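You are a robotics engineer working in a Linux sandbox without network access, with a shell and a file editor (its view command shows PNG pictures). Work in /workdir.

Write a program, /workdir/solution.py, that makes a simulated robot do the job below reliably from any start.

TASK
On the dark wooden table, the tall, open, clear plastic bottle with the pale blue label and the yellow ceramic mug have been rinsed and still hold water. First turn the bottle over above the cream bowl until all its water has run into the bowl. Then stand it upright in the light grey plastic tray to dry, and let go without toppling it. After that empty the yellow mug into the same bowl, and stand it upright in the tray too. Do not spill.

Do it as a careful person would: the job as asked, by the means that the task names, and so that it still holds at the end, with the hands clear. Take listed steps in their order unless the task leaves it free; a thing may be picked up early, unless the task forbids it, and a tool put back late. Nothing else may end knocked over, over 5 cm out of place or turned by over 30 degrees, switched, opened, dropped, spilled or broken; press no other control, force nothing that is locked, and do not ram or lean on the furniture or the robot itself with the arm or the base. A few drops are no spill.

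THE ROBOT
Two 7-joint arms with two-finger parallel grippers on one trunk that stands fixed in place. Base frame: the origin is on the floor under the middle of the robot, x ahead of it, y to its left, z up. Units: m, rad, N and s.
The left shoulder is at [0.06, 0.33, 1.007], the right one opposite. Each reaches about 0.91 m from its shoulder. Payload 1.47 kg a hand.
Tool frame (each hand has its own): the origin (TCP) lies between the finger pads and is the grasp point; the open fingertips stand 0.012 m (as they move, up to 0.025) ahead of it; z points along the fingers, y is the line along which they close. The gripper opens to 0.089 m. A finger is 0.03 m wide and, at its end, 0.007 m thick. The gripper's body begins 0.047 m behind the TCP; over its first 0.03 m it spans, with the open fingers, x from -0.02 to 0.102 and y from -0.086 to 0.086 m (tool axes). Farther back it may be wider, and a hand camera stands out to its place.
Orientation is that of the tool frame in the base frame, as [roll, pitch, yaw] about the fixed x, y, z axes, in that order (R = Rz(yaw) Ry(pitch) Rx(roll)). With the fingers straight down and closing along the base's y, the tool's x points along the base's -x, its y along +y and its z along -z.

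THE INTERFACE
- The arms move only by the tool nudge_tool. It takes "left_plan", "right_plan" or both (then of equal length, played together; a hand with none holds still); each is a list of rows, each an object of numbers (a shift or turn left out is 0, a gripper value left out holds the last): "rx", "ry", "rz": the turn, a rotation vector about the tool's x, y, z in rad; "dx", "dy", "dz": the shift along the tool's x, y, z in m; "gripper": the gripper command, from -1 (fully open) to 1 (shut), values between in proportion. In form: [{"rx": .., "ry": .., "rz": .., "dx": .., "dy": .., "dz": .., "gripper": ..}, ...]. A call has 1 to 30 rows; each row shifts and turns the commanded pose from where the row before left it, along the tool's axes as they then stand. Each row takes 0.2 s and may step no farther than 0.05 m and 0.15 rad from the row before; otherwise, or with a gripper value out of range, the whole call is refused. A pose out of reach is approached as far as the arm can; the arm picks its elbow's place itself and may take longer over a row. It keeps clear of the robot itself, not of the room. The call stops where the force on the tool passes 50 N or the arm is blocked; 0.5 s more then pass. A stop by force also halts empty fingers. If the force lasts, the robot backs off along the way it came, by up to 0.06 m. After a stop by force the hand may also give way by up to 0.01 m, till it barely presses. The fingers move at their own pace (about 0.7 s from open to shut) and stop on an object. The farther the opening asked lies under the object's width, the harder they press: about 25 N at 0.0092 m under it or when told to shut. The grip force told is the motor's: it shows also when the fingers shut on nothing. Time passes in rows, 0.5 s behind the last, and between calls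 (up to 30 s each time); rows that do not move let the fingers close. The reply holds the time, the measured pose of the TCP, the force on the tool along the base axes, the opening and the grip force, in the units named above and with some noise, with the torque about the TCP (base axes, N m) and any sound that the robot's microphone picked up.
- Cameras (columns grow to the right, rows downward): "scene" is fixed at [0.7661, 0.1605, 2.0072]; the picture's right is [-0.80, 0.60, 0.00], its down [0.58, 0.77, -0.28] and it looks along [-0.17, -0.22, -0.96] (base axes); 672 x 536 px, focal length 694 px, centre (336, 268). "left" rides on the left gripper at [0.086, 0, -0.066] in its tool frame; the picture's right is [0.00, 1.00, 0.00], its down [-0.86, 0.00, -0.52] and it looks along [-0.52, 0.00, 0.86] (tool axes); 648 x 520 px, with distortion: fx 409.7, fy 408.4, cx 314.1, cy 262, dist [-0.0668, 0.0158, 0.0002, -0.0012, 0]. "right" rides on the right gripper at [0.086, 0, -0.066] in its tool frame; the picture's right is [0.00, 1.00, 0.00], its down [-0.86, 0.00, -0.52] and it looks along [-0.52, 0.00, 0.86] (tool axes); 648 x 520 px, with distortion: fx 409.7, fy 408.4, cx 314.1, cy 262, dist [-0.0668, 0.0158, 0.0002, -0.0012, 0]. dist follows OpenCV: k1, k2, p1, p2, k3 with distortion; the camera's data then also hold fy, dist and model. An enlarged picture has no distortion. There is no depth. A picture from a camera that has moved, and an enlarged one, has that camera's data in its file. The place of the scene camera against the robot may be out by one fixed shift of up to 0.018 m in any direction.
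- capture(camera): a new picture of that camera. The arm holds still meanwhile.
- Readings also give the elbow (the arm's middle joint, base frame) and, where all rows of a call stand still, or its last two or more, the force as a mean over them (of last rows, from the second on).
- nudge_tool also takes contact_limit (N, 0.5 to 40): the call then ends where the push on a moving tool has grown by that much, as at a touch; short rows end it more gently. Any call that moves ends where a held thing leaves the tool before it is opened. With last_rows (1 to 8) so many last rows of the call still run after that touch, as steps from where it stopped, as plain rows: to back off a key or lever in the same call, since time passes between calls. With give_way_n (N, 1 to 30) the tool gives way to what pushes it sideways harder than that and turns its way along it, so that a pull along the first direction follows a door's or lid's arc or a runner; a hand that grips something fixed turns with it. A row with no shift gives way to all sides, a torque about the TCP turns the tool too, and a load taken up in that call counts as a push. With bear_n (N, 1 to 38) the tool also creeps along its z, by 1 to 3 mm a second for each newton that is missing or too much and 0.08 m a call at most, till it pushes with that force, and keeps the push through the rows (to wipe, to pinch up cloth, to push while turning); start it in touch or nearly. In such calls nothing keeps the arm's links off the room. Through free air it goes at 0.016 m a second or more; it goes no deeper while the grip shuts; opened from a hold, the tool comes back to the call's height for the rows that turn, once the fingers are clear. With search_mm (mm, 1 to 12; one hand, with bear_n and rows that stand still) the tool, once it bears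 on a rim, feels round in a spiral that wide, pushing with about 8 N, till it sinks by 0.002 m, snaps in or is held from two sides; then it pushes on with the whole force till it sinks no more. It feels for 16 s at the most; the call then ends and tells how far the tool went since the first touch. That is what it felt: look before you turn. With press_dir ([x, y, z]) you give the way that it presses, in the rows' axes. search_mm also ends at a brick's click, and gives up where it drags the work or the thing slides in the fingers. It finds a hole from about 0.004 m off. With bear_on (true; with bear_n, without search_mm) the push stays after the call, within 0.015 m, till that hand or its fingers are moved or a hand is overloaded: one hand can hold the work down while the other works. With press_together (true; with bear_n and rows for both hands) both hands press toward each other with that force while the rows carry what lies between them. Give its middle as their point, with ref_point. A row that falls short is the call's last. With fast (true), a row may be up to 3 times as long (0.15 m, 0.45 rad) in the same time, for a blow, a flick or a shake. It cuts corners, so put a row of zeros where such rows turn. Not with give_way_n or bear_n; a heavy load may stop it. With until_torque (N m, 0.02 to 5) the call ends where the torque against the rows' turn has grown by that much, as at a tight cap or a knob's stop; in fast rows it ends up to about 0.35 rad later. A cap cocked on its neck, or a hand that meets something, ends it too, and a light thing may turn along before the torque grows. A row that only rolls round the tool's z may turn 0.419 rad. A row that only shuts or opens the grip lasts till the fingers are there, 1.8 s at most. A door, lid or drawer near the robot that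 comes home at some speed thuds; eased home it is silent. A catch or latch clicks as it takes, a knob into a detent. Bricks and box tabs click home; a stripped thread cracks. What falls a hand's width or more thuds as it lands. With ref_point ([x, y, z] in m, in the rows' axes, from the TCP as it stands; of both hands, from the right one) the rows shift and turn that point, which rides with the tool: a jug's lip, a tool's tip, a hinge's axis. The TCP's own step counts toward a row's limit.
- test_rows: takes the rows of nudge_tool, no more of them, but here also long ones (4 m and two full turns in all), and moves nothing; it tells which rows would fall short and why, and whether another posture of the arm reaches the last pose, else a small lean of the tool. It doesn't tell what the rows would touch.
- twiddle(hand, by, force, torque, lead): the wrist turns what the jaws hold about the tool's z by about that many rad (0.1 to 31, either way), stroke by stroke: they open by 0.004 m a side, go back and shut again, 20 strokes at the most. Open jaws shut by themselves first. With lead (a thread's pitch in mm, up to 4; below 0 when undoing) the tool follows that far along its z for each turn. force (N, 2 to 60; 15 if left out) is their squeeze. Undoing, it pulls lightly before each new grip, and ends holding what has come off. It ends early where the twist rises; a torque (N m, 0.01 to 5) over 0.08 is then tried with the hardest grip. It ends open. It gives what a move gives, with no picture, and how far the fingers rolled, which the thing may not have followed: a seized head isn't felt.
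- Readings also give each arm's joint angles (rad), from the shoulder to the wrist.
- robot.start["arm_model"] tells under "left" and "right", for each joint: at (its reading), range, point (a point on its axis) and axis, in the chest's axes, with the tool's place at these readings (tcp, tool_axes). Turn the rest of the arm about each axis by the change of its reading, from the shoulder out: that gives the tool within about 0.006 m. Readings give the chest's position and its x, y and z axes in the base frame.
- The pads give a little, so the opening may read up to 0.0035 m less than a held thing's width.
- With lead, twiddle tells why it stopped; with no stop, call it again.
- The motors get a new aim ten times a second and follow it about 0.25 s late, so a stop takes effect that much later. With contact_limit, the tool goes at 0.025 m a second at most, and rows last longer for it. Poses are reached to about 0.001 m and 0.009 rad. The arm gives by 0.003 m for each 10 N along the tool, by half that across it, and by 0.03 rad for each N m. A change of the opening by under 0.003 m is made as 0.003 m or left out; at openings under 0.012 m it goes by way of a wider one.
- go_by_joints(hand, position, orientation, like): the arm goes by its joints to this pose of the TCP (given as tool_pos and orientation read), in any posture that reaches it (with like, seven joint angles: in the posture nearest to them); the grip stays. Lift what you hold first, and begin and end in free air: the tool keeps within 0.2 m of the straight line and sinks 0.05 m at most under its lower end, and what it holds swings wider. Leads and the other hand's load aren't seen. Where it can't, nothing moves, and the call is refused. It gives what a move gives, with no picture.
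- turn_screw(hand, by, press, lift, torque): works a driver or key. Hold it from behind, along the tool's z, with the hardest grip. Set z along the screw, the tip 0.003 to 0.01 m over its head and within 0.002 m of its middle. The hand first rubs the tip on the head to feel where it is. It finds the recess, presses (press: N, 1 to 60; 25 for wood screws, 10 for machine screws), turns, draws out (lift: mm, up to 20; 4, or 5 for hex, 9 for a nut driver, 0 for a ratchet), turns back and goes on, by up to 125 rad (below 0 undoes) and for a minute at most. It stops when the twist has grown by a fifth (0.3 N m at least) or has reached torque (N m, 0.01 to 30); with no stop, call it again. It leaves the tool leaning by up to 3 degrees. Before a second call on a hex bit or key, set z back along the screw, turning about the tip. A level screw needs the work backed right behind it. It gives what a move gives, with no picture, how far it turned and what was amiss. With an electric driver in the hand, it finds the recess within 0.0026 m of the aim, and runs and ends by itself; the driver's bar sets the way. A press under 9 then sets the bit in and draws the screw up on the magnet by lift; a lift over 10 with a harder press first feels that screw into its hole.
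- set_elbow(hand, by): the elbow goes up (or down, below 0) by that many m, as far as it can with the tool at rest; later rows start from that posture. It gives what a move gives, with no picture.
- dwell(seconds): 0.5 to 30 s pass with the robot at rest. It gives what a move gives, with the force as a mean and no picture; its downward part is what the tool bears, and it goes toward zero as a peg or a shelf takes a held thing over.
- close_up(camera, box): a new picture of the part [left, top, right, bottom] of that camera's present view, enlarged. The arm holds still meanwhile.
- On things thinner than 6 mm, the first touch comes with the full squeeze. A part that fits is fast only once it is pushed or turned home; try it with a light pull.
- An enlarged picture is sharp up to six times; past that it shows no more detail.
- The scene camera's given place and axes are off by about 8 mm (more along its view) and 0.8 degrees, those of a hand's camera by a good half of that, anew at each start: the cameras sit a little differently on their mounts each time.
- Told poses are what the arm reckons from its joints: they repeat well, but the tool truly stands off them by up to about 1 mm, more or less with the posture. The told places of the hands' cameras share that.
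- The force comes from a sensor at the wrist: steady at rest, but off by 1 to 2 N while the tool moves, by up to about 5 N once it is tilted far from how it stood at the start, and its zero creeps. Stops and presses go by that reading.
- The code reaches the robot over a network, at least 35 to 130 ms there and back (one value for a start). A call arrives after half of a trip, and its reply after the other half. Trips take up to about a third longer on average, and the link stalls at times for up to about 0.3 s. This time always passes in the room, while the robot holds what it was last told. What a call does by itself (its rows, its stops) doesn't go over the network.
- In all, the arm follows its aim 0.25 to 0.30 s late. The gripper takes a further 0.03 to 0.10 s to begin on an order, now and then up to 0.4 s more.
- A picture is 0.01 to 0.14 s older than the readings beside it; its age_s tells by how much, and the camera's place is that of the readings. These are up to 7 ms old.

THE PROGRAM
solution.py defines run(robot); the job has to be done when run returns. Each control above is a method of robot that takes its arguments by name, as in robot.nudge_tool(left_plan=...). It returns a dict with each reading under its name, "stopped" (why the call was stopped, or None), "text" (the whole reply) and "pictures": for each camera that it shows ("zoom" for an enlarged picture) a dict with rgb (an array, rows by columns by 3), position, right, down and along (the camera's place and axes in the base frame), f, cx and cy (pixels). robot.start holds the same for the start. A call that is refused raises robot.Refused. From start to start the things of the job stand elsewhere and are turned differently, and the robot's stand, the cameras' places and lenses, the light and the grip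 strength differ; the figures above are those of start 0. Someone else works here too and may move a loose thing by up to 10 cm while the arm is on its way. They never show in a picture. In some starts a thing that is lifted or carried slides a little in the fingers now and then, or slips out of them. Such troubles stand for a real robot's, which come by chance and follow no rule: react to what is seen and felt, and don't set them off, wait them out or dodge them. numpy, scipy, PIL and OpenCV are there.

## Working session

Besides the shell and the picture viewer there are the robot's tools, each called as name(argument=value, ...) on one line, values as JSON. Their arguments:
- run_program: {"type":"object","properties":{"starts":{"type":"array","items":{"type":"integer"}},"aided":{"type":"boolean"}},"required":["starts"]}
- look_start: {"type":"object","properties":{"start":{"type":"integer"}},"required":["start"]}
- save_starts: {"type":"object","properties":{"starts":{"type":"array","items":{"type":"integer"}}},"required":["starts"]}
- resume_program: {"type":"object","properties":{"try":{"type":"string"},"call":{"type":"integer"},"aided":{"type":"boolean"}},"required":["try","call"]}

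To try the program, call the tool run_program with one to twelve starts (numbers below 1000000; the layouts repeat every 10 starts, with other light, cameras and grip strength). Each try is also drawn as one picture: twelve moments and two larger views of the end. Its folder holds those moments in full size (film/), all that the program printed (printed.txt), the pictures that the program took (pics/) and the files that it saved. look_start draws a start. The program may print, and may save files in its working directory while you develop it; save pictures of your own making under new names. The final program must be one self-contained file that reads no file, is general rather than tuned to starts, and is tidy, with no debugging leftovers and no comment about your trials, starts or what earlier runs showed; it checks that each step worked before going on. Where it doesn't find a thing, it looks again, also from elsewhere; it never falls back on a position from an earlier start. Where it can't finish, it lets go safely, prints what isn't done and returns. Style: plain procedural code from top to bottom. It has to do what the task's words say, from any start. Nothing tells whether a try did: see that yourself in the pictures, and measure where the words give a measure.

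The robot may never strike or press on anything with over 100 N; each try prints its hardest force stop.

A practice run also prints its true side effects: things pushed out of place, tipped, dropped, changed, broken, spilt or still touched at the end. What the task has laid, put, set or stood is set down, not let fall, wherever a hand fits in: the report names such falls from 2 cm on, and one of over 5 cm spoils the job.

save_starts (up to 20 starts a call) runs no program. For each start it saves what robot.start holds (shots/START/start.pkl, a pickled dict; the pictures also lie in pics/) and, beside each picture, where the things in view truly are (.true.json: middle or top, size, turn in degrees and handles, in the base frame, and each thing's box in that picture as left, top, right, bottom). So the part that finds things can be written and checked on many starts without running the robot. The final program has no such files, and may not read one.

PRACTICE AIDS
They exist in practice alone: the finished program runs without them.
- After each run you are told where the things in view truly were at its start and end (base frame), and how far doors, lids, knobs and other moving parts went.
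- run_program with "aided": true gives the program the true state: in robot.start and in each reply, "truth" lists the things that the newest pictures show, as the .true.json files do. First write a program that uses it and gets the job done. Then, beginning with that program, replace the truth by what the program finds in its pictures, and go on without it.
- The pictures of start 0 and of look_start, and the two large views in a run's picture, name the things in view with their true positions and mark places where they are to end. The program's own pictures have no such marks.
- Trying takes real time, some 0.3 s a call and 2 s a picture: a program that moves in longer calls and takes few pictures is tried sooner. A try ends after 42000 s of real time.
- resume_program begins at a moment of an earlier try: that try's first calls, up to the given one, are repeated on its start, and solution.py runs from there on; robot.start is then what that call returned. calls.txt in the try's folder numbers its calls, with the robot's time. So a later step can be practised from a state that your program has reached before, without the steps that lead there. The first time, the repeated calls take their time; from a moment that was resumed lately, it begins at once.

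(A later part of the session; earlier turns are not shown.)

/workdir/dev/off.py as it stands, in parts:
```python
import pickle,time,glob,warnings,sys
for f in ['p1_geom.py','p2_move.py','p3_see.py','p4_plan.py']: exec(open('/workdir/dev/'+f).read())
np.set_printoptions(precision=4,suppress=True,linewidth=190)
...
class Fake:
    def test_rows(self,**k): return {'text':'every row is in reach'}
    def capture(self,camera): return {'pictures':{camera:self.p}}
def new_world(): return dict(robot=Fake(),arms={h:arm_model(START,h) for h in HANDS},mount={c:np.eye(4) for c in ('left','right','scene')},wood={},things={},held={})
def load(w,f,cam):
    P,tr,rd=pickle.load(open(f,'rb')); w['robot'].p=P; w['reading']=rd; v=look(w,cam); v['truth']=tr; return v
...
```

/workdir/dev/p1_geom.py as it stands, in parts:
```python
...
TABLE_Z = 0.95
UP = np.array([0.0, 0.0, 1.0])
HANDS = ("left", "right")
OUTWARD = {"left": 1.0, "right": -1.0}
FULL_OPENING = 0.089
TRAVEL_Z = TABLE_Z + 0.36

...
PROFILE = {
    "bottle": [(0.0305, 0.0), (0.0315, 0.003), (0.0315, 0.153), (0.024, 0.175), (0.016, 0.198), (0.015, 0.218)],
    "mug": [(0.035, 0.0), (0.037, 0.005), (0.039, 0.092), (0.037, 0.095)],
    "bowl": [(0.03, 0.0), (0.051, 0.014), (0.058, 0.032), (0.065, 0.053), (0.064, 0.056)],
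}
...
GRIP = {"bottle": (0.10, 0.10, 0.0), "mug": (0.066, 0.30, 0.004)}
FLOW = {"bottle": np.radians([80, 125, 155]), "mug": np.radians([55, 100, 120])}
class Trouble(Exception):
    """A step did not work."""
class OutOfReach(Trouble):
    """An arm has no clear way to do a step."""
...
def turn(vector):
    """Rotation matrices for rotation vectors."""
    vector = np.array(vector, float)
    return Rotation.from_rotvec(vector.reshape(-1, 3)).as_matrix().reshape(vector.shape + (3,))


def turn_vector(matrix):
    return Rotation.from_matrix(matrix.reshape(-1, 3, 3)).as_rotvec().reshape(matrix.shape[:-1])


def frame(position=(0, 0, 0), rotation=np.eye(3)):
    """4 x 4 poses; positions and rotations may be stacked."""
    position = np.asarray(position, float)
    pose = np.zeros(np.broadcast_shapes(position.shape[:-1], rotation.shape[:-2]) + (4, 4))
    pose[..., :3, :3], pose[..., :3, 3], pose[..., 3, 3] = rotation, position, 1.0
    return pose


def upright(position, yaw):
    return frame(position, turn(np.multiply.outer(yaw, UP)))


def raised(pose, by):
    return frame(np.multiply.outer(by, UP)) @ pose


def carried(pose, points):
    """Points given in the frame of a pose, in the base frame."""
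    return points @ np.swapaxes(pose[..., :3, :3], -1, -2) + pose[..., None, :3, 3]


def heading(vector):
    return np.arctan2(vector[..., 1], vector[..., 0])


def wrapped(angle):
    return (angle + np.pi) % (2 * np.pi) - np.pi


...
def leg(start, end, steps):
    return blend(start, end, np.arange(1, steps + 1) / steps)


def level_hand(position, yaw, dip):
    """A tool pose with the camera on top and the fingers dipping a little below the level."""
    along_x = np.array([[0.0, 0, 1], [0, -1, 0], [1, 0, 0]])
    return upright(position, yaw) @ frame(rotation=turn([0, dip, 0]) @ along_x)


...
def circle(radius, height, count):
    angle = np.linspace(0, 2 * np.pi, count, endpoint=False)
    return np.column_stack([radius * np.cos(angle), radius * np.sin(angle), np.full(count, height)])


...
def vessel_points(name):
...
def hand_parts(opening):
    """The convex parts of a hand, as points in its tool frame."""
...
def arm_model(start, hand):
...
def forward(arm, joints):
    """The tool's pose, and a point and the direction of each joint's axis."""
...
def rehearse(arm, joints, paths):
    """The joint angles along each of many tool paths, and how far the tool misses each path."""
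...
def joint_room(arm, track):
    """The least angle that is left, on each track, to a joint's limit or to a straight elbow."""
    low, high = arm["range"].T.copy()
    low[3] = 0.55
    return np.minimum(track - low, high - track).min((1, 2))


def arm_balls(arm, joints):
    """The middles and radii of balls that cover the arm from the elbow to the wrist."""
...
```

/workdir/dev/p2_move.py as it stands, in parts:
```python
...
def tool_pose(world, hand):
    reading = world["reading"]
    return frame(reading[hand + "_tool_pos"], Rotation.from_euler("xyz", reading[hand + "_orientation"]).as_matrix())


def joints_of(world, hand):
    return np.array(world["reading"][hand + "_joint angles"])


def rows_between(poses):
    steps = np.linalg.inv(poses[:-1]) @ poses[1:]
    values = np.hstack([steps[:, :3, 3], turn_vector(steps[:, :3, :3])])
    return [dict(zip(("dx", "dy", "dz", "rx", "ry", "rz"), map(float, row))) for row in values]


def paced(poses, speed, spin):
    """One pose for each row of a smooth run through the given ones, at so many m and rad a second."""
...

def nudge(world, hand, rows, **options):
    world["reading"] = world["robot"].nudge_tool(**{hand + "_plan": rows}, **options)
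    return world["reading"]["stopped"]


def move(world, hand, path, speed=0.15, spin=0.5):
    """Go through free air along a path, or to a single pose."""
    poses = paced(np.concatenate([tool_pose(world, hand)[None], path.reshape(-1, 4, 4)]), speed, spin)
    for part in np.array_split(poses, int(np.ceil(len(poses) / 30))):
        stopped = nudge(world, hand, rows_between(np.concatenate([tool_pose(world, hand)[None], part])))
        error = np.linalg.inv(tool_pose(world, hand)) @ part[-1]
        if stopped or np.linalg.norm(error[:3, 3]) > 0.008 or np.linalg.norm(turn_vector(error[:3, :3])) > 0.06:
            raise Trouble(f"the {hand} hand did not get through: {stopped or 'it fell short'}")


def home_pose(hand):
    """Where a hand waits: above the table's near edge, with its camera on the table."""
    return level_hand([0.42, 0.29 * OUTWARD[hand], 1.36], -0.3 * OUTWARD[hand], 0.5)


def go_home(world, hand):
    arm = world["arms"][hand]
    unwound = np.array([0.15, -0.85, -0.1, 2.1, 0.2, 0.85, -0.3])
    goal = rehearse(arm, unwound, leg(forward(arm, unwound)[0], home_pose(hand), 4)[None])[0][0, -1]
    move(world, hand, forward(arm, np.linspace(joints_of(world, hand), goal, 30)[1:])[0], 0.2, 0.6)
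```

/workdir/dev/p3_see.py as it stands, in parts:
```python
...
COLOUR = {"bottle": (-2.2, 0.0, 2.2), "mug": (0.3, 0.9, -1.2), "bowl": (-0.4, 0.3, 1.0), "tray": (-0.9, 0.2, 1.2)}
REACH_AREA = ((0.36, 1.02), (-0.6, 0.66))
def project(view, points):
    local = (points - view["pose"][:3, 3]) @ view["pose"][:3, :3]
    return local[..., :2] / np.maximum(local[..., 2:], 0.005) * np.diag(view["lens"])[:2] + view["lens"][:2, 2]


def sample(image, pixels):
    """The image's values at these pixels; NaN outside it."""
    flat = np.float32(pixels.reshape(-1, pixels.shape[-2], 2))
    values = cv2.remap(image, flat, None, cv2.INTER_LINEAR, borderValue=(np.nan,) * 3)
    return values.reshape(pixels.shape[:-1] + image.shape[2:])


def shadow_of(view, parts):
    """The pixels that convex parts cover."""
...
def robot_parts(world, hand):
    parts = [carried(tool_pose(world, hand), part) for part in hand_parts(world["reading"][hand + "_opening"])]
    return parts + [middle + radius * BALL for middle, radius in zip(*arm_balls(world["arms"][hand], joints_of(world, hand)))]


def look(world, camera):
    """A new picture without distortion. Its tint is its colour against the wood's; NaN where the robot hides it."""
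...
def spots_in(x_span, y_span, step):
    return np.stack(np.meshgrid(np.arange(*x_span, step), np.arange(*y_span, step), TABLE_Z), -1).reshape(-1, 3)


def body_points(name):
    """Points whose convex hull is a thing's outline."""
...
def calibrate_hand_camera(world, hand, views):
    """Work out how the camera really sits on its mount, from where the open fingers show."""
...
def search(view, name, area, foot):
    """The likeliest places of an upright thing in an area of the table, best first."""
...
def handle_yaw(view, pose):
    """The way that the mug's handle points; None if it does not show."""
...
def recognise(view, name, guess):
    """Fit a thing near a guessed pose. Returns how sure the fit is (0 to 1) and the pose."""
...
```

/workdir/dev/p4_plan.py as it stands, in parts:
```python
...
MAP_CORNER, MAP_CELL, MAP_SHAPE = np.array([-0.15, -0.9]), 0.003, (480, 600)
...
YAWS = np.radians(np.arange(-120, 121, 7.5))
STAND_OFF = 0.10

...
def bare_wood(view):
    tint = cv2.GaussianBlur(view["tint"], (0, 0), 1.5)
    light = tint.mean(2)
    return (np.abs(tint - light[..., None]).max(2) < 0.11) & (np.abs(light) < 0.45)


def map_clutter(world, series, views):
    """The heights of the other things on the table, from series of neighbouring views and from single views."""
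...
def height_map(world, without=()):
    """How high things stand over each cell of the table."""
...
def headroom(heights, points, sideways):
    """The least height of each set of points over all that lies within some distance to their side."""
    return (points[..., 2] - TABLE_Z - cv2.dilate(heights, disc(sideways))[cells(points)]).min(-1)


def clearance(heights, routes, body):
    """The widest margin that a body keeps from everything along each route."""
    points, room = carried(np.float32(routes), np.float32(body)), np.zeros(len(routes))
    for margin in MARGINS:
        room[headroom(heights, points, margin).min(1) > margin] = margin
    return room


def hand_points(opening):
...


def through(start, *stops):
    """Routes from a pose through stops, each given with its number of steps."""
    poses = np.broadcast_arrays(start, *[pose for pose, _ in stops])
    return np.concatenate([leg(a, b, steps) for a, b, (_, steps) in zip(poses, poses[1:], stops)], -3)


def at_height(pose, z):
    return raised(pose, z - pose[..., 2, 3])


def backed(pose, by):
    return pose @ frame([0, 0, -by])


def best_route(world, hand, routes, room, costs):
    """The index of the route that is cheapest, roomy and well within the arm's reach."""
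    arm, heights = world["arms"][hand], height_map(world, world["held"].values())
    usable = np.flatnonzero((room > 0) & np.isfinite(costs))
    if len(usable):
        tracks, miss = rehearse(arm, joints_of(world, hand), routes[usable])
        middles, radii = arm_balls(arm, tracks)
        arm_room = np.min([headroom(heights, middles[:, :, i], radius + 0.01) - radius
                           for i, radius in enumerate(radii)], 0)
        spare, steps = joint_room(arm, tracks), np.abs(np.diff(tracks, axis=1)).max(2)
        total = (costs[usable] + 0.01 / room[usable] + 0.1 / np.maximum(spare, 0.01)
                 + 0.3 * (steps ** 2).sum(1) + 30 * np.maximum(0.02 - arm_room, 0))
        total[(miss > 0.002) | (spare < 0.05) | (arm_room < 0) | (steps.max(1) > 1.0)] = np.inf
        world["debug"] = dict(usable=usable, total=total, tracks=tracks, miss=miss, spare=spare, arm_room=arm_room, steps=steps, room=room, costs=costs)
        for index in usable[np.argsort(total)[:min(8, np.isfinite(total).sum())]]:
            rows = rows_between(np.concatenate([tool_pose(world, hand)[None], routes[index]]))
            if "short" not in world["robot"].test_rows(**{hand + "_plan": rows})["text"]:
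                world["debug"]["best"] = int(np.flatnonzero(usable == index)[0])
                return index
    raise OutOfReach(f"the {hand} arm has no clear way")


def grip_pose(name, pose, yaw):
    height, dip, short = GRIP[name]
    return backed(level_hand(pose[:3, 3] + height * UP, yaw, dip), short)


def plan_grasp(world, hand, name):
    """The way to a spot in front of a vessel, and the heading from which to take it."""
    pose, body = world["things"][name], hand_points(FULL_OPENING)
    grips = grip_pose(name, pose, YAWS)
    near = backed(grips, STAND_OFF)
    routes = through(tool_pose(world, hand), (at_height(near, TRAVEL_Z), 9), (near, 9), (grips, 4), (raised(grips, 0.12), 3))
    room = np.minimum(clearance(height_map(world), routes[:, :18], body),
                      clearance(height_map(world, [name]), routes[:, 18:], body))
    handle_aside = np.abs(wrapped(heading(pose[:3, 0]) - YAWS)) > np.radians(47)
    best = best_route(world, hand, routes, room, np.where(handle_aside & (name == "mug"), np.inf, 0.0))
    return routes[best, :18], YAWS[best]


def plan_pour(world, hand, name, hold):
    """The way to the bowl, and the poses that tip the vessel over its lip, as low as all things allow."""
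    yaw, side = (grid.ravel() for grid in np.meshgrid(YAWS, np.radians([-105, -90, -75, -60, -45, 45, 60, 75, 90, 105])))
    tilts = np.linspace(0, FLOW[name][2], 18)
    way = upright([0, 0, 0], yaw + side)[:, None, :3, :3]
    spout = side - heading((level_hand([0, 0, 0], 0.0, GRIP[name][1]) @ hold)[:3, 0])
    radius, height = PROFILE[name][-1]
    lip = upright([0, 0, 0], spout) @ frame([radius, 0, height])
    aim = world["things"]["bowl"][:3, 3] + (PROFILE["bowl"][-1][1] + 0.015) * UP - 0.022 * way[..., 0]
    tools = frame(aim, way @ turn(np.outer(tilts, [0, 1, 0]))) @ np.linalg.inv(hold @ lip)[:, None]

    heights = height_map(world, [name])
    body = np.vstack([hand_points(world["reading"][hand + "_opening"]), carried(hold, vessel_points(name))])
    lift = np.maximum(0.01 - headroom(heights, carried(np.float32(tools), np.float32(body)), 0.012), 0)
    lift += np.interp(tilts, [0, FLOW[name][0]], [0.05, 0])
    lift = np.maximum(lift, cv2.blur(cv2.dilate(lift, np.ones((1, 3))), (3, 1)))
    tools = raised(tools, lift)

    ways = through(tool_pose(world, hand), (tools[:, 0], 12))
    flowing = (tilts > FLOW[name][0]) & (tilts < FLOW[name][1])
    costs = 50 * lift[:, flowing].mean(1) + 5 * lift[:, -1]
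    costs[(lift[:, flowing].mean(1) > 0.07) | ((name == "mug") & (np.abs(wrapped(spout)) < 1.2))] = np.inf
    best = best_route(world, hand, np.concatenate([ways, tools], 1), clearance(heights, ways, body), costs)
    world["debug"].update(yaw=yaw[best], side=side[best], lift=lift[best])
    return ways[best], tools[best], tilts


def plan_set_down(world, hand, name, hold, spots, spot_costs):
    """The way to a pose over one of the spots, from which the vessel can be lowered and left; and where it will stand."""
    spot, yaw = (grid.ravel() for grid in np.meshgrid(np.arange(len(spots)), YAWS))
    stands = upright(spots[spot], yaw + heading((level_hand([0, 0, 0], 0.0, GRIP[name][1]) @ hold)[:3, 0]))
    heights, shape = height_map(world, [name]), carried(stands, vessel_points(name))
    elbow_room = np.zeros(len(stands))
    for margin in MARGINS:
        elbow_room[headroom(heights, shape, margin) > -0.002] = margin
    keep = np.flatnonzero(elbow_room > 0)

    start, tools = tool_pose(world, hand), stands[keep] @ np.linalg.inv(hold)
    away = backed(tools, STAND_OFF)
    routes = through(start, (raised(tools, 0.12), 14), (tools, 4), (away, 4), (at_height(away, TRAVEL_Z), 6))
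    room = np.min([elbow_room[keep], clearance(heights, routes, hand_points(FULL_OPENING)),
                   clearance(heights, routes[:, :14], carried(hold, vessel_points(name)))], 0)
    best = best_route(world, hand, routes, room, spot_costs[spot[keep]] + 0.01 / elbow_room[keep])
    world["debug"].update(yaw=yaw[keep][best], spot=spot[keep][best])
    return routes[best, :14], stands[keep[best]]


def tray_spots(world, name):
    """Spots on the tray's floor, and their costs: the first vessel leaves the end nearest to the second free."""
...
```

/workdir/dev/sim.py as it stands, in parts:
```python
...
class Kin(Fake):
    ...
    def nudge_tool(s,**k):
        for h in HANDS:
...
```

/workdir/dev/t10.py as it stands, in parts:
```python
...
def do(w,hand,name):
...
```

```bash
cd /workdir/dev && python - <<'EOF'
s=open('p1_geom.py').read()
s=s.replace('''FULL_OPENING = 0.089
''','''OTHER = {"left": "right", "right": "left"}
FULL_OPENING = 0.089
REST = np.array([0.15, -0.85, -0.1, 2.1, 0.2, 0.85, -0.3])
''')
s=s.replace('''def wrapped(angle):''','''def apart(pose, other):
    return np.linalg.norm(pose[..., :2, 3] - other[..., :2, 3], axis=-1)


def tilt_of(pose):
    return np.arccos(np.clip(pose[2, 2], -1, 1))


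def wrapped(angle):''')
s=s.replace('''def level_hand(''','''def through(start, *stops):
    """Routes from a pose through stops, each given with its number of steps."""
    poses = np.broadcast_arrays(start, *[pose for pose, _ in stops])
    return np.concatenate([leg(a, b, steps) for a, b, (_, steps) in zip(poses, poses[1:], stops)], -3)


def level_hand(''')
s=s.replace('''def carried(''','''def at_height(pose, z):
    return raised(pose, z - pose[..., 2, 3])


def backed(pose, by):
    return pose @ frame(np.multiply.outer(by, -UP))


def carried(''')
open('p1_geom.py','w').write(s)

s=open('p2_move.py').read()
s=s[:s.index('def nudge(')]+'''def nudge(world, hand, rows, **options):
    """Play rows; notice when a held vessel has left the fingers."""
    world["reading"] = world["robot"].nudge_tool(**{hand + "_plan": rows}, **options)
    if hand in world["held"] and not grips(world, hand, world["held"][hand]):
        raise Trouble(f"the {world['held'].pop(hand)} slipped out of the fingers")
    return world["reading"]["stopped"]


def grips(world, hand, name):
    return abs(world["reading"][hand + "_opening"] + 0.003 - 2 * np.max(PROFILE[name], 0)[0]) < 0.006


def set_fingers(world, hand, command):
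    nudge(world, hand, [{"gripper": command}, {}, {}])


def move(world, hand, path, speed=0.15, spin=0.5):
    """Go through free air along a path, or to a single pose."""
    poses = paced(np.concatenate([tool_pose(world, hand)[None], path.reshape(-1, 4, 4)]), speed, spin)
    for part in np.array_split(poses, int(np.ceil(len(poses) / 30))):
        stopped = nudge(world, hand, rows_between(np.concatenate([tool_pose(world, hand)[None], part])))
        error = np.linalg.inv(tool_pose(world, hand)) @ part[-1]
        if stopped or np.linalg.norm(error[:3, 3]) > 0.008 or np.linalg.norm(turn_vector(error[:3, :3])) > 0.06:
            raise Trouble(f"the {hand} hand did not get through: {stopped or 'it fell short'}")


def lower_to_touch(world, hand, most):
    """Go straight down, slowly, until something bears the hand or its load."""
    for _ in range(int(np.ceil(most / 0.03))):
        if nudge(world, hand, rows_between(raised(tool_pose(world, hand), -0.0015 * np.arange(21))), contact_limit=4):
            return
    raise Trouble(f"the {hand} hand met nothing to set its load on")


def home_pose(hand):
    """Where a hand waits: above the table's near edge, with its camera on the table."""
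    return level_hand([0.42, 0.29 * OUTWARD[hand], 1.36], {"left": -0.2, "right": 0.45}[hand], 0.5)
'''
open('p2_move.py','w').write(s)

s=open('p4_plan.py').read()
a=s.index('def through('); b=s.index('def best_route(')
s=s[:a]+s[b:]
a=s.index('def best_route('); b=s.index('def grip_pose(')
s=s[:a]+'''def best_route(world, hand, routes, room, costs, test=True):
    """The index of the route that is cheapest, roomy and well within the arm's reach."""
    arm, heights = world["arms"][hand], height_map(world, world["held"].values())
    usable = np.flatnonzero((room > 0) & np.isfinite(costs))
    if len(usable):
        tracks, miss = rehearse(arm, joints_of(world, hand), routes[usable])
        middles, radii = arm_balls(arm, tracks)
        arm_room = np.min([headroom(heights, middles[:, :, i], radius + 0.01) - radius
                           for i, radius in enumerate(radii)], 0)
        spare, steps = joint_room(arm, tracks), np.abs(np.diff(tracks, axis=1)).max(2)
        total = (costs[usable] + 0.01 / room[usable] + 30 * np.maximum(0.02 - arm_room, 0) + 0.1 / np.maximum(spare, 0.01)
                 + (steps ** 2).sum(1) + 0.03 * ((tracks[:, -1] - REST) ** 2).sum(1))
        total[(miss > 0.002) | (spare < 0.08) | (arm_room < 0) | (steps.max(1) > 0.7)] = np.inf
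        world["debug"] = dict(usable=usable, total=total, tracks=tracks, miss=miss, spare=spare, arm_room=arm_room, steps=steps, room=room, costs=costs)
        for index in usable[np.argsort(total)[:min(8, np.isfinite(total).sum())]]:
            rows = rows_between(np.concatenate([tool_pose(world, hand)[None], routes[index]]))
            if not test or "short" not in world["robot"].test_rows(**{hand + "_plan": rows})["text"]:
                world["debug"]["best"] = int(np.flatnonzero(usable == index)[0])
                return index
    raise OutOfReach(f"the {hand} arm has no clear way")


def plan_home(world, hand):
    """A way from a high pose to where the hand waits, which unwinds the arm if it can."""
    arm, tool = world["arms"][hand], tool_pose(world, hand)
    rest = rehearse(arm, REST, leg(forward(arm, REST)[0], home_pose(hand), 4)[None])[0][0, -1]
    unwinding = forward(arm, np.linspace(joints_of(world, hand), rest, 25)[1:])[0]
    routes = np.stack([unwinding, at_height(unwinding, np.maximum(unwinding[:, 2, 3], tool[2, 3].clip(max=TRAVEL_Z))),
                       leg(tool, home_pose(hand), 24)])
    room = clearance(height_map(world), routes, hand_points(FULL_OPENING))
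    return routes[best_route(world, hand, routes, room, np.array([0.0, 0.0, 0.5]))]


'''+s[b:]
a=s.index('def plan_grasp('); b=s.index('def plan_pour(')
s=s[:a]+'''def plan_grasp(world, hand, name, test=True):
    """The way to a spot in front of a vessel, and the heading from which to take it."""
    pose, body = world["things"][name], hand_points(FULL_OPENING)
    yaw, swoop = (grid.ravel() for grid in np.meshgrid(YAWS, [0.0, 0.08, 0.16]))
    grip = grip_pose(name, pose, yaw)
    near = backed(grip, STAND_OFF)
    routes = through(tool_pose(world, hand), (at_height(backed(near, swoop), TRAVEL_Z), 10), (near, 10),
                     (grip, 4), (raised(grip, CARRY), 4))
    room = np.minimum(clearance(height_map(world), routes[:, :20], body),
                      clearance(height_map(world, [name]), routes[:, 20:], body))
    handle_aside = np.abs(wrapped(heading(pose[:3, 0]) - yaw)) > np.radians(50)
    best = best_route(world, hand, routes, room, np.where(handle_aside & (name == "mug"), np.inf, 0.0), test)
    return routes[best, :20], yaw[best]


'''+s[b:]
s=s.replace('STAND_OFF = 0.10','STAND_OFF, CARRY = 0.10, 0.12').replace('(raised(tools, 0.12), 14)','(raised(tools, CARRY), 14)')
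open('p4_plan.py','w').write(s)

s=open('p3_see.py').read()
s=s.replace('''    parts = [carried(tool_pose(world, hand), part) for part in hand_parts(world["reading"][hand + "_opening"])]
''','''    parts = [carried(tool_pose(world, hand), part) for part in hand_parts(world["reading"][hand + "_opening"])]
    if hand in world["held"]:
        parts.append(carried(tool_pose(world, hand) @ world["hold"], vessel_points(world["held"][hand])))
''')
s+='''

def sightings(world, view, name, area):
    """Fits of a thing in one view, best first: at its last known place, else anywhere in an area."""
    others = [carried(pose, vessel_points(other)) for other, pose in world["things"].items()
              if other in GRIP and name not in GRIP and other not in world["held"].values()]
    view = dict(view, tint=np.where(shadow_of(view, others)[..., None], np.nan, view["tint"]))
    known = world["things"].get(name)
    fits = [] if known is None else [recognise(view, name, known)]
    if not fits or fits[0][0] < 0.7:
        fits += [recognise(view, name, guess) for guess in search(view, name, area, TABLE_Z)]
    return sorted(fits, key=lambda fit: -fit[0])


def agreed_place(world, views, name, area):
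    """The place of a thing that the views together are surest of, or None. Near cameras count most."""
    fits = [(*fit, view) for view in views for fit in sightings(world, view, name, area)[:1] if fit[0] > 0.45]
    groups = [[other for other in fits if apart(other[1], fit[1]) < 0.035] for fit in fits]
    group = max(groups, key=lambda group: sum(fit[0] for fit in group), default=[])
    if sum(fit[0] for fit in group) < 0.55:
        return None
    weights = [sure ** 2 / np.linalg.norm(view["pose"][:3, 3] - pose[:3, 3]) ** 4 for sure, pose, view in group]
    position = np.average([fit[1][:3, 3] for fit in group], 0, weights)
    yaw = heading(group[np.argmax(weights)][1][:3, 0])
    if name == "mug":
        yaws = [handle_yaw(view, pose) for _, pose, view in group]
        yaw = next((yaw for yaw in yaws if yaw is not None), None)
        if yaw is None and name in world["things"] and apart(world["things"][name], frame(position)) < 0.02:
            yaw = heading(world["things"][name][:3, 0])
    return None if yaw is None else upright(position, yaw)


def calibrate_scene_camera(world, view):
    """Shift and turn the scene camera a little, so that it sees the things where the hands' cameras do."""
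    fits = {name: sightings(world, view, name, REACH_AREA)[:1] for name in world["things"]}
    pairs = [(fit[1], world["things"][name], body_points(name).mean(0)) for name in fits for fit in fits[name]
             if fit[0] > 0.5 and apart(fit[1], world["things"][name]) < 0.045]
    seen, placed = (np.reshape([carried(pair[i], pair[2][None]) for pair in pairs], (-1, 3)) for i in (0, 1))

    def mount(amounts):
        return frame(0.012 * amounts[:3], turn(0.012 * amounts[3:]))

    def misses(amounts):
        return np.append((project(dict(view, pose=view["told"] @ mount(amounts)), placed) - project(view, seen)) / 2, amounts)

    world["mount"]["scene"] = mount(least_squares(misses, np.zeros(6)).x)
    view["pose"] = view["told"] @ world["mount"]["scene"]
'''
open('p3_see.py','w').write(s)
EOF
cat > p5_act.py <<'EOF'
# ---------------------------------------------------------------- the steps of the job

def go_home(world, hand):
    move(world, hand, plan_home(world, hand), 0.2, 0.6)


def locate(world, name, first="scene"):
    """Bring a thing's place up to date, with one camera after the other, and then from other spots."""
    views, known = [], world["things"].get(name)
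    area = REACH_AREA if known is None else [(middle - 0.12, middle + 0.12) for middle in known[:2, 3]]
    for camera in dict.fromkeys((first, "scene") + HANDS):
        views.append(look(world, camera))
        place = agreed_place(world, views, name, area)
        if place is not None and known is not None and apart(place, known) < 0.012:
            break
    if place is None:
        place = agreed_place(world, views, name, REACH_AREA)
    waiting = [hand for hand in HANDS if np.allclose(tool_pose(world, hand), home_pose(hand), atol=0.02)]
    for hand, swing in [(hand, swing) for swing in (0.5, -0.5) for hand in waiting]:
        if place is None:
            move(world, hand, raised(home_pose(hand), 0.04) @ frame(rotation=turn([swing, -0.2, 0])))
            place = agreed_place(world, [look(world, hand)], name, REACH_AREA)
            move(world, hand, home_pose(hand))
    if place is None:
        raise Trouble(f"the {name} is not seen standing on the table")
    world["things"][name] = place


def survey(world):
    """Calibrate the cameras, find the things of the job and map all else that stands on the table."""
    series = []
    for hand in HANDS:
        go_home(world, hand)
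    for hand in HANDS:
        series.append([])
        for shift in np.vstack([circle(0.05, 0.0, 3) @ turn([0, -0.55, 0]).T, [0, 0, 0]]):
            move(world, hand, home_pose(hand) @ frame(shift))
            series[-1].append(look(world, hand))
        calibrate_hand_camera(world, hand, series[-1])
    views = [neighbours[-1] for neighbours in series]
    for name in COLOUR:
        place = agreed_place(world, views, name, REACH_AREA)
        if place is not None:
            world["things"][name] = place
    views.append(look(world, "scene"))
    calibrate_scene_camera(world, views[-1])
    for name in set(COLOUR) - set(world["things"]):
        locate(world, name)
    map_clutter(world, series, views)


def approach(world, hand, name, stages, camera):
    """Go toward a thing stage by stage, as long as it stays where the way was planned to."""
    planned = world["things"][name]
    for stage in stages:
        move(world, hand, stage)
        locate(world, name, camera)
        if apart(world["things"][name], planned) > 0.015 or tilt_between(world["things"][name], planned) > 0.2:
            raise Trouble(f"the {name} has been moved")


def tilt_between(pose, other):
    return 0.0


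def pick_up(world, hand, name):
    way, yaw = plan_grasp(world, hand, name)
    approach(world, hand, name, (way[:10], way[10:16]), "scene")
    approach(world, hand, name, [way[16:]], hand)
    for start, end in ((STAND_OFF, 0.06), (0.06, 0.0)):
        grip = grip_pose(name, world["things"][name], yaw)
        if end:
            approach(world, hand, name, [backed(grip, np.array([start, end]))], hand)
        else:
            move(world, hand, backed(grip, np.array([start, end])), 0.07)
    set_fingers(world, hand, 1.0)
    if not grips(world, hand, name):
        raise Trouble(f"the fingers did not close on the {name}")
    world["held"][hand], world["hold"] = name, np.linalg.inv(grip) @ world["things"][name]
    move(world, hand, raised(grip, CARRY), 0.08)


def pour(world, hand, name):
    locate(world, "bowl", OTHER[hand])
    way, poses, tilts = plan_pour(world, hand, name, world["hold"])
    early, flowing = tilts < FLOW[name][0] - 0.2, tilts < FLOW[name][1]
    approach(world, hand, "bowl", (way[:7], way[7:], poses[early]), "scene")
    move(world, hand, poses[flowing & ~early], 0.05, 0.13)
    move(world, hand, poses[~flowing], 0.08, 0.3)
    nudge(world, hand, [{}] * 15)
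    world["emptied"].add(name)
    move(world, hand, poses[::-1])


def set_down(world, hand, name, place):
    """Lower the held vessel from above its place until it stands, let go and draw the hand back."""
    move(world, hand, raised(place @ np.linalg.inv(world["hold"]), 0.025), 0.08)
    lower_to_touch(world, hand, 0.06)
    world["things"][world["held"].pop(hand)] = place
    set_fingers(world, hand, -1.0)
    withdraw(world, hand)


def withdraw(world, hand):
    away = backed(tool_pose(world, hand), STAND_OFF)
    move(world, hand, away, 0.07)
    move(world, hand, at_height(away, TRAVEL_Z))
    go_home(world, hand)


def stand_in_tray(world, hand, name):
    locate(world, "tray", OTHER[hand])
    way, place = plan_set_down(world, hand, name, world["hold"], *tray_spots(world, name))
    approach(world, hand, "tray", (way[:8], way[8:]), "scene")
    set_down(world, hand, name, place)


def hand_over(world, hand, name):
    """Stand the vessel on bare wood where the other hand can take it."""
    spots = spots_in((0.45, 0.8), (-0.15, 0.151), 0.03)
    view = look(world, OTHER[hand])
    wood = sample(np.float32(bare_wood(view)), project(view, spots[:, None] + circle(0.055, 0.0, 16))).min(1) > 0.5
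    spots = spots[wood]
    for spot in spots[np.argsort(np.linalg.norm(spots - [0.6, 0.0, TABLE_Z], axis=1))[:20]]:
        try:
            way, place = plan_set_down(world, hand, name, world["hold"], spot[None], np.zeros(1))
            plan_grasp(dict(world, things={**world["things"], name: place}, held={}), OTHER[hand], name, test=False)
        except OutOfReach:
            continue
        move(world, hand, way)
        return set_down(world, hand, name, place)
    raise OutOfReach(f"there is no spot at which to hand the {name} over")


def empty_and_stand(world, name):
    hands = sorted(HANDS, key=lambda hand: -OUTWARD[hand] * (world["things"][name][1, 3] - 0.03))
    for _ in range(4):
        hand = hands[0]
        pick_up(world, hand, name)
        try:
            if name not in world["emptied"]:
                pour(world, hand, name)
            return stand_in_tray(world, hand, name)
        except OutOfReach:
            hand_over(world, hand, name)
            hands.reverse()


def run(robot):
    world = {"robot": robot, "reading": robot.start, "arms": {hand: arm_model(robot.start, hand) for hand in HANDS},
             "mount": {camera: np.eye(4) for camera in HANDS + ("scene",)}, "wood": {},
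             "clutter": np.zeros(MAP_SHAPE, np.float32), "things": {}, "held": {}, "emptied": set()}
    try:
        survey(world)
        for name in ("bottle", "mug"):
            empty_and_stand(world, name)
    except Trouble as trouble:
        print("Not done:", trouble)
EOF
cat > dbg.py <<'EOF'
# ---- development wrapper
import pickle,time as _time
np.set_printoptions(precision=3,suppress=True,linewidth=200)
_KEY={'bottle':'rubbing alcohol bottle','mug':'yellow mug','bowl':'prep bowl','tray':'takeout tray'}
_D=dict(n=0,truth={},world=None,log=open('log.txt','w'))
def _p(*a): print(*a,file=_D['log'],flush=True)
def _true(name):
    t=_D['truth'].get(_KEY[name])
    if t: return upright([t['centre'][0],t['centre'][1],t['foot_top_z'][0]],np.radians(t['yaw']))@frame([-0.0195*(name=='mug'),0,0])
class _Proxy:
    def __init__(s,r): s.r=r; s.start=r.start
    def __getattr__(s,k):
        def call(**kw):
            w=_D['world']; pred=None
            if k=='nudge_tool' and w:
                h='left' if 'left_plan' in kw else 'right'
            out=getattr(s.r,k)(**kw); _D['n']+=1
            for t in out.get('truth') or []: _D['truth'][t['name']]=t
            if k=='capture':
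                cam=kw['camera']
                pickle.dump((out['pictures'][cam],out.get('truth'),{a:b for a,b in w['reading'].items() if a!='pictures'},{a:w.get(a) for a in('mount','wood','things','held','hold')}),open(f"c{_D['n']:03d}_{cam}.pkl",'wb'))
            if k=='nudge_tool':
                extra=''
                if h in w['held'] and out.get('truth'):
                    n=w['held'][h]; t=[t for t in out['truth'] if t['name']==_KEY[n]]
                    if t:
                        T=frame(out[h+'_tool_pos'],Rotation.from_euler('xyz',out[h+'_orientation']).as_matrix()); V=T@w['hold']; c=carried(V,np.array([[0.0195*(n=='mug'),0,PROFILE[n][-1][1]/2]]))[0]
                        extra=f" inhand {(np.array(t[0]['centre'])-c)@T[:3,:3]*1000} tilt {t[0]['tilt']} vs {np.degrees(tilt_of(V)):.0f}"
                sound=[l for l in out['text'].split('\n') if 'sound' in l or 'hear' in l]
                _p(f"{_D['n']:3d} t{out['time']:.0f} {h[0]} {len(kw[h+'_plan'])} {np.array(out[h+'_tool_pos'])} q{np.round(out[h+'_joint angles'],1)} F{out[h+'_ft_force']} op {out[h+'_opening']} {out[h+'_gripper_force']}",out['stopped'] or '',extra,*sound)
            if k=='test_rows' and 'short' in out['text']: _p('   test:',out['text'][:200])
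            return out
        return call
def _wrap(name,after=None):
    f=globals()[name]
    def g(*a,**k):
        if a and isinstance(a[0],dict) and 'robot' in a[0] and _D['world'] is None: _D['world']=a[0]
        t0=_time.process_time()
        try: r=f(*a,**k)
        except Trouble as e: _p(f'  !! {name}',[x for x in a if isinstance(x,str)],e); raise
        if after: after(r,_time.process_time()-t0,*a,**k)
        return r
    globals()[name]=g
def _loc(r,dt,w,name,*a,**k):
    T=_true(name); _p(f"  == {name} {w['things'][name][:3,3]} yaw {np.degrees(heading(w['things'][name][:3,0])):.0f}",'' if T is None else f"err {(w['things'][name][:2,3]-T[:2,3])*1000}",f'call {_D["n"]} {dt:.1f}s')
def _sur(r,dt,w):
    for n in _KEY: _loc(r,dt,w,n)
    pickle.dump((w['clutter'],w['things']),open('map.pkl','wb'))
def _plan(tag):
    def f(r,dt,w,*a,**k):
        d=w['debug']; b=d['best']; i=d['usable'][b]; q=d['tracks'][b]
        _p(f"  ## {tag} {[x for x in a if isinstance(x,str)]} n{np.isfinite(d['total']).sum()} tot {d['total'][b]:.1f} room {d['room'][i]:.3f} arm {d['arm_room'][b]:.3f} spare {d['spare'][b]:.2f} step {d['steps'][b].max():.2f}",{x:np.round(np.degrees(d[x])) for x in('yaw','side') if x in d},(d['lift'][7:]*1000).astype(int) if 'lift' in d else '',f'{dt:.1f}s')
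        _p('      q',*[f'{j}:{q[j].round(1)}' for j in dict(grasp=(9,19,27),pour=(11,29),set=(13,17,27),home=(23,))[tag]])
    return f
_wrap('locate',_loc); _wrap('survey',_sur); _wrap('plan_grasp',_plan('grasp')); _wrap('plan_pour',_plan('pour')); _wrap('plan_set_down',_plan('set')); _wrap('plan_home',_plan('home'))
_wrap('sightings',lambda r,dt,w,v,n,a:_p('     sight',n,v['camera'],[f"{s:.2f} {p[:2,3]}" for s,p in r[:2]]))
_wrap('calibrate_hand_camera',lambda r,dt,w,h,v:_p('  cal',h,r,w['mount'][h][:3,3]*1000))
for _n in('pick_up','pour','stand_in_tray','hand_over','set_down'): _wrap(_n,(lambda n:lambda r,dt,*a,**k:_p(f'  ** {n} done, call',_D['n']))(_n))
_run=run
def run(robot): _run(_Proxy(robot))
EOF
cat > build.sh <<'EOF'
#!/bin/bash
# build.sh [dbg]
cd /workdir/dev
python - "$@" <<'PY'
import sys
parts=[open(f).read().strip('\n') for f in ['p1_geom.py','p2_move.py','p3_see.py','p4_plan.py','p5_act.py']]
if sys.argv[1:]: parts+= [open(a+'.py').read() for a in sys.argv[1:]]
else: parts=['\n'.join(l for l in p.split('\n') if 'world["debug"]' not in l) for p in parts]
open('/workdir/solution.py','w').write('\n\n\n'.join(parts)+'\n')
PY
EOF
chmod +x build.sh; ./build.sh dbg
sed -i "s/'p4_plan.py'\]/'p4_plan.py','p5_act.py']/; s/things={},held={})/things={},held={},emptied=set())/" off.py
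(python t10.py 0 1 2 3 4 > /tmp/a.txt 2>&1 & python t10.py 5 6 7 8 9 > /tmp/b.txt 2>&1; wait); cat /tmp/a.txt /tmp/b.txt | grep -v "home low 1.3" | cut -c1-170
```

```text
0
  bottle left grasp yaw 30 n22 tot 1.6 room 0.012 arm 0.038 spare 0.85 step 0.15 q [-1.6 -0.9  1.5  1.8 -0.8  0.2  1.7]
  FAIL the left arm has no clear way
  mug right grasp yaw -45 n7 tot 0.9 room 0.030 arm 0.046 spare 0.79 step 0.18 q [-1.1 -1.1  1.3  2.1 -0.1  0.7  1.2]
     pour yaw 0 side 60 lift [64 47 33 25 19 15 11  8  6  3  2] n19 tot 2.5 room 0.030 arm 0.114 spare 0.55 step 0.24 q [-2.3 -0.9  2.4  1.1 -0.8  1.2 -0.5]
     set yaw 15 spot [0.484 0.159] n48 tot 1.6 room 0.018 arm 0.040 spare 0.79 step 0.18 q [-0.4 -0.7  1.1  1.9 -0.2  0.5  0.9]
1
  bottle left grasp yaw 30 n18 tot 1.3 room 0.018 arm 0.037 spare 0.83 step 0.14 q [-1.6 -0.9  1.5  1.9 -0.8  0.2  1.7]
     pour yaw 0 side -90 lift [132  98  61  30   9   1   0   0   0   0   0] n9 tot 2.2 room 0.030 arm 0.067 spare 0.75 step 0.21 q [-1.7 -1.   1.9  1.4 -1.3  0.3 -0.4]
     set yaw 53 spot [0.54  0.222] n73 tot -19.9 room 0.012 arm 0.072 spare 0.85 step 0.10 q [-0.9 -0.8  1.2  1.8 -0.7  1.2  1.4]
  mug right grasp yaw -45 n7 tot 0.9 room 0.030 arm 0.046 spare 0.79 step 0.18 q [-1.1 -1.1  1.3  2.1 -0.1  0.7  1.2]
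     pour yaw 0 side 60 lift [64 47 33 25 19 15 11  8  6  3  2] n33 tot 2.2 room 0.030 arm 0.080 spare 0.77 step 0.13 q [-1.9 -0.9  2.1  1.3 -0.6  1.2 -0.5]
     set yaw 15 spot [0.513 0.128] n23 tot 2.1 room 0.012 arm 0.041 spare 0.73 step 0.12 q [-0.3 -0.6  1.   1.9 -0.3  0.5  0.9]
2
  bottle left grasp yaw 38 n19 tot 1.3 room 0.018 arm 0.044 spare 0.88 step 0.15 q [-1.7 -0.8  1.5  1.9 -0.9  0.3  1.8]
     pour yaw 22 side -90 lift [126  92  55  26   7   1   0   0   0   0   0] n21 tot 2.0 room 0.030 arm 0.079 spare 1.02 step 0.19 q [-1.4 -0.8  1.9  1.7 -1.2  0.8 -0.6]
     set yaw 60 spot [0.536 0.27 ] n62 tot -20.9 room 0.012 arm 0.075 spare 0.89 step 0.11 q [-0.9 -0.8  1.2  1.7 -0.7  1.3  1.4]
  mug right grasp yaw -45 n6 tot 1.0 room 0.030 arm 0.043 spare 0.70 step 0.20 q [-1.  -1.2  1.3  2.   0.   0.9  1.2]
     pour yaw 7 side 60 lift [64 46 32 25 19 15 11  8  6  3  2] n31 tot 2.2 room 0.030 arm 0.081 spare 0.84 step 0.13 q [-1.7 -0.9  2.   1.4 -0.6  1.2 -0.5]
     set yaw 15 spot [0.51  0.176] n21 tot 2.0 room 0.012 arm 0.036 spare 0.88 step 0.13 q [-0.5 -0.7  1.2  1.8 -0.2  0.5  0.8]
3
  bottle right grasp yaw -15 n17 tot 1.0 room 0.030 arm 0.020 spare 0.64 step 0.17 q [-1.4 -1.1  1.5  1.8  0.   0.2  1.1]
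     pour yaw 7 side 75 lift [92 59 32 14  6  1  0  0  0  0  0] n29 tot 1.6 room 0.030 arm 0.033 spare 0.57 step 0.12 q [-1.9 -1.5  1.2  1.9 -1.1 -0.5 -0.3]
     set yaw 7 spot [0.572 0.255] n58 tot -21.1 room 0.012 arm 0.022 spare 0.62 step 0.16 q [-1.1 -1.   1.4  1.3  0.1  0.6  0.9]
  mug right grasp yaw -45 n7 tot 0.9 room 0.030 arm 0.051 spare 0.86 step 0.18 q [-1.1 -1.   1.3  2.1 -0.2  0.7  1.3]
     pour yaw 0 side 60 lift [64 47 33 25 19 15 11  8  6  3  2] n34 tot 2.2 room 0.030 arm 0.118 spare 0.89 step 0.17 q [-2.  -0.8  2.1  1.4 -0.7  1.1 -0.5]
     set yaw 38 spot [0.502 0.187] n18 tot 2.3 room 0.012 arm 0.035 spare 0.71 step 0.28 q [ 0.4 -0.3  0.4  2.  -0.6  0.2  0.7]
4
  bottle left grasp yaw 22 n15 tot 1.4 room 0.018 arm 0.039 spare 0.74 step 0.14 q [-1.9 -0.9  1.6  1.7 -0.9  0.   1.7]
     pour yaw 0 side -90 lift [132  98  61  30   9   1   0   0   0   0   0] n10 tot 2.2 room 0.030 arm 0.073 spare 0.73 step 0.22 q [-1.7 -1.   1.9  1.3 -1.3  0.3 -0.4]
     set yaw 53 spot [0.543 0.274] n70 tot -21.1 room 0.012 arm 0.079 spare 0.79 step 0.11 q [-0.8 -0.8  1.1  1.9 -0.7  1.1  1.4]
  mug right grasp yaw -45 n7 tot 0.9 room 0.030 arm 0.046 spare 0.79 step 0.18 q [-1.1 -1.1  1.3  2.1 -0.1  0.7  1.2]
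     pour yaw 0 side 60 lift [64 47 33 25 19 15 11  8  6  3  2] n28 tot 2.2 room 0.030 arm 0.113 spare 0.68 step 0.13 q [-2.  -0.9  2.1  1.2 -0.6  1.2 -0.5]
     set yaw 22 spot [0.534 0.176] n13 tot 2.1 room 0.012 arm 0.036 spare 0.82 step 0.12 q [-0.4 -0.5  1.1  1.8 -0.3  0.4  0.8]
5
  bottle left grasp yaw 22 n17 tot 1.4 room 0.018 arm 0.043 spare 0.82 step 0.15 q [-2.  -0.8  1.7  1.6 -0.9  0.1  1.7]
  FAIL the left arm has no clear way
  mug right grasp yaw -45 n9 tot 1.0 room 0.030 arm 0.045 spare 0.83 step 0.18 q [-1.3 -1.   1.4  2.  -0.1  0.6  1.2]
     pour yaw -7 side 60 lift [66 48 34 25 19 15 11  8  6  3  2] n22 tot 2.4 room 0.030 arm 0.111 spare 0.54 step 0.13 q [-2.3 -1.   2.2  1.1 -0.6  1.3 -0.6]
     set yaw 0 spot [0.547 0.091] n38 tot 2.1 room 0.012 arm 0.044 spare 0.90 step 0.13 q [-0.6 -0.7  1.2  1.7 -0.2  0.7  0.9]
6
  bottle left grasp yaw 22 n16 tot 1.4 room 0.018 arm 0.027 spare 0.67 step 0.14 q [-2.  -0.9  1.5  1.8 -0.8 -0.2  1.7]
     pour yaw 7 side -90 lift [132  98  61  30   9   1   0   0   0   0   0] n10 tot 2.1 room 0.030 arm 0.095 spare 0.81 step 0.20 q [-1.7 -0.9  1.9  1.4 -1.3  0.5 -0.5]
     set yaw 53 spot [0.574 0.285] n69 tot -22.0 room 0.012 arm 0.074 spare 0.85 step 0.10 q [-0.9 -0.8  1.1  1.9 -0.7  1.1  1.4]
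  mug right grasp yaw -45 n5 tot 1.0 room 0.030 arm 0.047 spare 0.78 step 0.23 q [-1.2 -1.1  1.4  1.9 -0.1  0.9  1.3]
     pour yaw 7 side 60 lift [64 47 33 25 19 15 11  8  6  3  2] n31 tot 2.3 room 0.030 arm 0.115 spare 0.75 step 0.18 q [-2.  -0.9  2.2  1.3 -0.7  1.1 -0.5]
     set yaw 22 spot [0.486 0.247] n16 tot 1.5 room 0.018 arm 0.037 spare 0.99 step 0.13 q [-0.6 -0.6  1.4  1.7 -0.2  0.5  0.8]
7
  bottle left grasp yaw 22 n16 tot 1.5 room 0.018 arm 0.044 spare 0.87 step 0.18 q [-2.1 -0.8  1.9  1.4 -0.9  0.2  1.7]
     pour yaw -7 side -90 lift [132  98  61  30   9   1   0   0   0   0   0] n3 tot 2.5 room 0.030 arm 0.068 spare 0.34 step 0.23 q [-2.  -1.1  2.   1.  -1.3  0.3 -0.5]
     set yaw 38 spot [0.619 0.186] n64 tot -20.6 room 0.012 arm 0.089 spare 0.51 step 0.13 q [-0.8 -0.6  1.2  1.8 -0.9  1.   1.5]
  mug right grasp yaw -45 n9 tot 1.0 room 0.030 arm 0.045 spare 0.83 step 0.18 q [-1.3 -1.   1.4  2.  -0.1  0.6  1.2]
     pour yaw 0 side 60 lift [66 48 34 25 19 15 11  8  6  3  2] n21 tot 2.3 room 0.030 arm 0.079 spare 0.61 step 0.16 q [-2.2 -0.9  2.3  1.2 -0.7  1.2 -0.5]
     set yaw 7 spot [0.567 0.103] n18 tot 2.1 room 0.012 arm 0.040 spare 0.84 step 0.12 q [-0.6 -0.6  1.2  1.8 -0.2  0.5  0.9]
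8
  bottle left grasp yaw 15 n24 tot 1.5 room 0.018 arm 0.018 spare 0.46 step 0.25 q [-1.7 -0.8  1.3  2.2 -0.5 -0.6  1.2]
     pour yaw 0 side -90 lift [132  97  63  33  12   2   5  11  19  21  23] n9 tot 2.4 room 0.030 arm 0.041 spare 0.65 step 0.22 q [-1.7 -1.   1.8  1.3 -1.2  0.2 -0.5]
     set yaw 45 spot [0.597 0.212] n77 tot -20.9 room 0.012 arm 0.052 spare 0.79 step 0.11 q [-1.  -1.   1.1  1.8 -0.4  0.9  1.2]
  mug right grasp yaw -45 n5 tot 2.3 room 0.006 arm 0.050 spare 0.87 step 0.20 q [-1.3 -1.   1.4  1.9 -0.2  0.7  1.3]
     pour yaw 0 side 60 lift [64 47 33 25 19 15 11  8  6  3  2] n28 tot 2.3 room 0.030 arm 0.076 spare 0.53 step 0.14 q [-2.1 -1.   2.2  1.1 -0.6  1.3 -0.6]
     set yaw 7 spot [0.552 0.125] n22 tot 2.1 room 0.012 arm 0.048 spare 0.89 step 0.13 q [-0.6 -0.6  1.2  1.8 -0.3  0.6  1. ]
9
  bottle left grasp yaw 15 n15 tot 1.4 room 0.018 arm 0.019 spare 0.69 step 0.14 q [-1.9 -0.9  1.6  1.7 -0.7 -0.2  1.6]
  FAIL the left arm has no clear way
  mug right grasp yaw -45 n6 tot 1.0 room 0.030 arm 0.050 spare 0.87 step 0.20 q [-1.3 -1.   1.4  1.9 -0.2  0.7  1.3]
     pour yaw -15 side 75 lift [64 47 35 31 30 28 26 25 24 22 22] n16 tot 2.7 room 0.030 arm 0.092 spare 0.77 step 0.12 q [-2.1 -1.   2.1  1.3 -0.9  0.9 -0.3]
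     set yaw 15 spot [0.588 0.166] n27 tot 2.1 room 0.012 arm 0.040 spare 0.99 step 0.13 q [-0.8 -0.5  1.4  1.7 -0.3  0.4  0.9]
```

run_program(starts=[31,30], aided=true)

```text
start 31: the program ran to its end; ended at 73 s after 49 calls; force stops 0; side effects: alcohol is still touched; picture: runs/007_start31/film.png
truly, at the start (base frame, m): rubbing alcohol bottle middle [0.715, 0.22, 1.059], turned 161.0 degrees; prep bowl middle [0.719, -0.155, 0.978], turned 46.0 degrees; takeout tray middle [0.524, 0.172, 0.967], turned -91.0 degrees; yellow mug middle [0.57, -0.189, 0.998], turned -90.0 degrees
truly, at the end (base frame, m): rubbing alcohol bottle middle [0.715, 0.219, 1.179], turned 161.0 degrees; prep bowl middle [0.719, -0.155, 0.978], turned 46.0 degrees; takeout tray middle [0.524, 0.172, 0.967], turned -91.0 degrees; yellow mug middle [0.57, -0.189, 0.998], turned -90.0 degrees; rubbing alcohol bottle cap middle [0.77, 0.33, 0.958], turned -90.0 degrees; white rag middle [0.795, 0.049, 0.959], its own corners [[0.66, 0.117, 0.951], [0.757, -0.077, 0.951], [0.927, -0.002, 0.95], [0.857, 0.164, 0.951]], 74% lying open; peroxide bottle cap middle [0.902, -0.001, 1.17], turned -90.0 degrees; iron heat dial middle [0.65, 0.496, 1.063], turned to 0.0 degrees (shut 0.0, open 270.0); peroxide bottle middle [0.901, -0.001, 1.063], turned -90.0 degrees; steam iron middle [0.647, 0.494, 1.092], turned 22.0 degrees; artificial ivy basket middle [1.12, 0.22, 1.112], turned -58.0 degrees; spray starch bottle middle [0.97, -0.1, 1.085], turned 125.0 degrees; spray starch bottle trigger middle [0.989, -0.128, 1.175], turned to -0.0 degrees (shut 0.0, open 20.0)
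truly, parts that move: iron heat dial turns from 0 (shut) to 270 (open) degrees: 0 at the start, 0 to 0 on the way, 0 at the end; spray starch bottle trigger turns from 0 (shut) to 20 (open) degrees: -0 at the start, -0 to -0 on the way, -0 at the end
Not done: there is no spot at which to hand the bottle over

start 30: the program ran to its end; ended at 55 s after 37 calls; force stops 0; side effects: none; picture: runs/007_start30/film.png
truly, at the start (base frame, m): rubbing alcohol bottle middle [0.725, 0.214, 1.059], turned -16.0 degrees; prep bowl middle [0.782, -0.203, 0.978], turned -51.0 degrees; takeout tray middle [0.528, 0.168, 0.967], turned 12.0 degrees; yellow mug middle [0.57, -0.189, 0.998], turned -90.0 degrees; iron heat dial middle [0.65, 0.496, 1.063], turned to 0.0 degrees (shut 0.0, open 270.0)
truly, at the end (base frame, m): rubbing alcohol bottle middle [0.725, 0.214, 1.059], turned -16.0 degrees; prep bowl middle [0.782, -0.203, 0.978], turned -51.0 degrees; takeout tray middle [0.528, 0.168, 0.967], turned 12.0 degrees; yellow mug middle [0.57, -0.189, 0.998], turned -90.0 degrees; iron heat dial middle [0.65, 0.496, 1.063], turned to 0.0 degrees (shut 0.0, open 270.0); steam iron middle [0.647, 0.495, 1.092], turned 22.0 degrees
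truly, parts that move: iron heat dial turns from 0 (shut) to 270 (open) degrees: 0 at the start, 0 to 0 on the way, 0 at the end
Not done: the mug is not seen standing on the table
```

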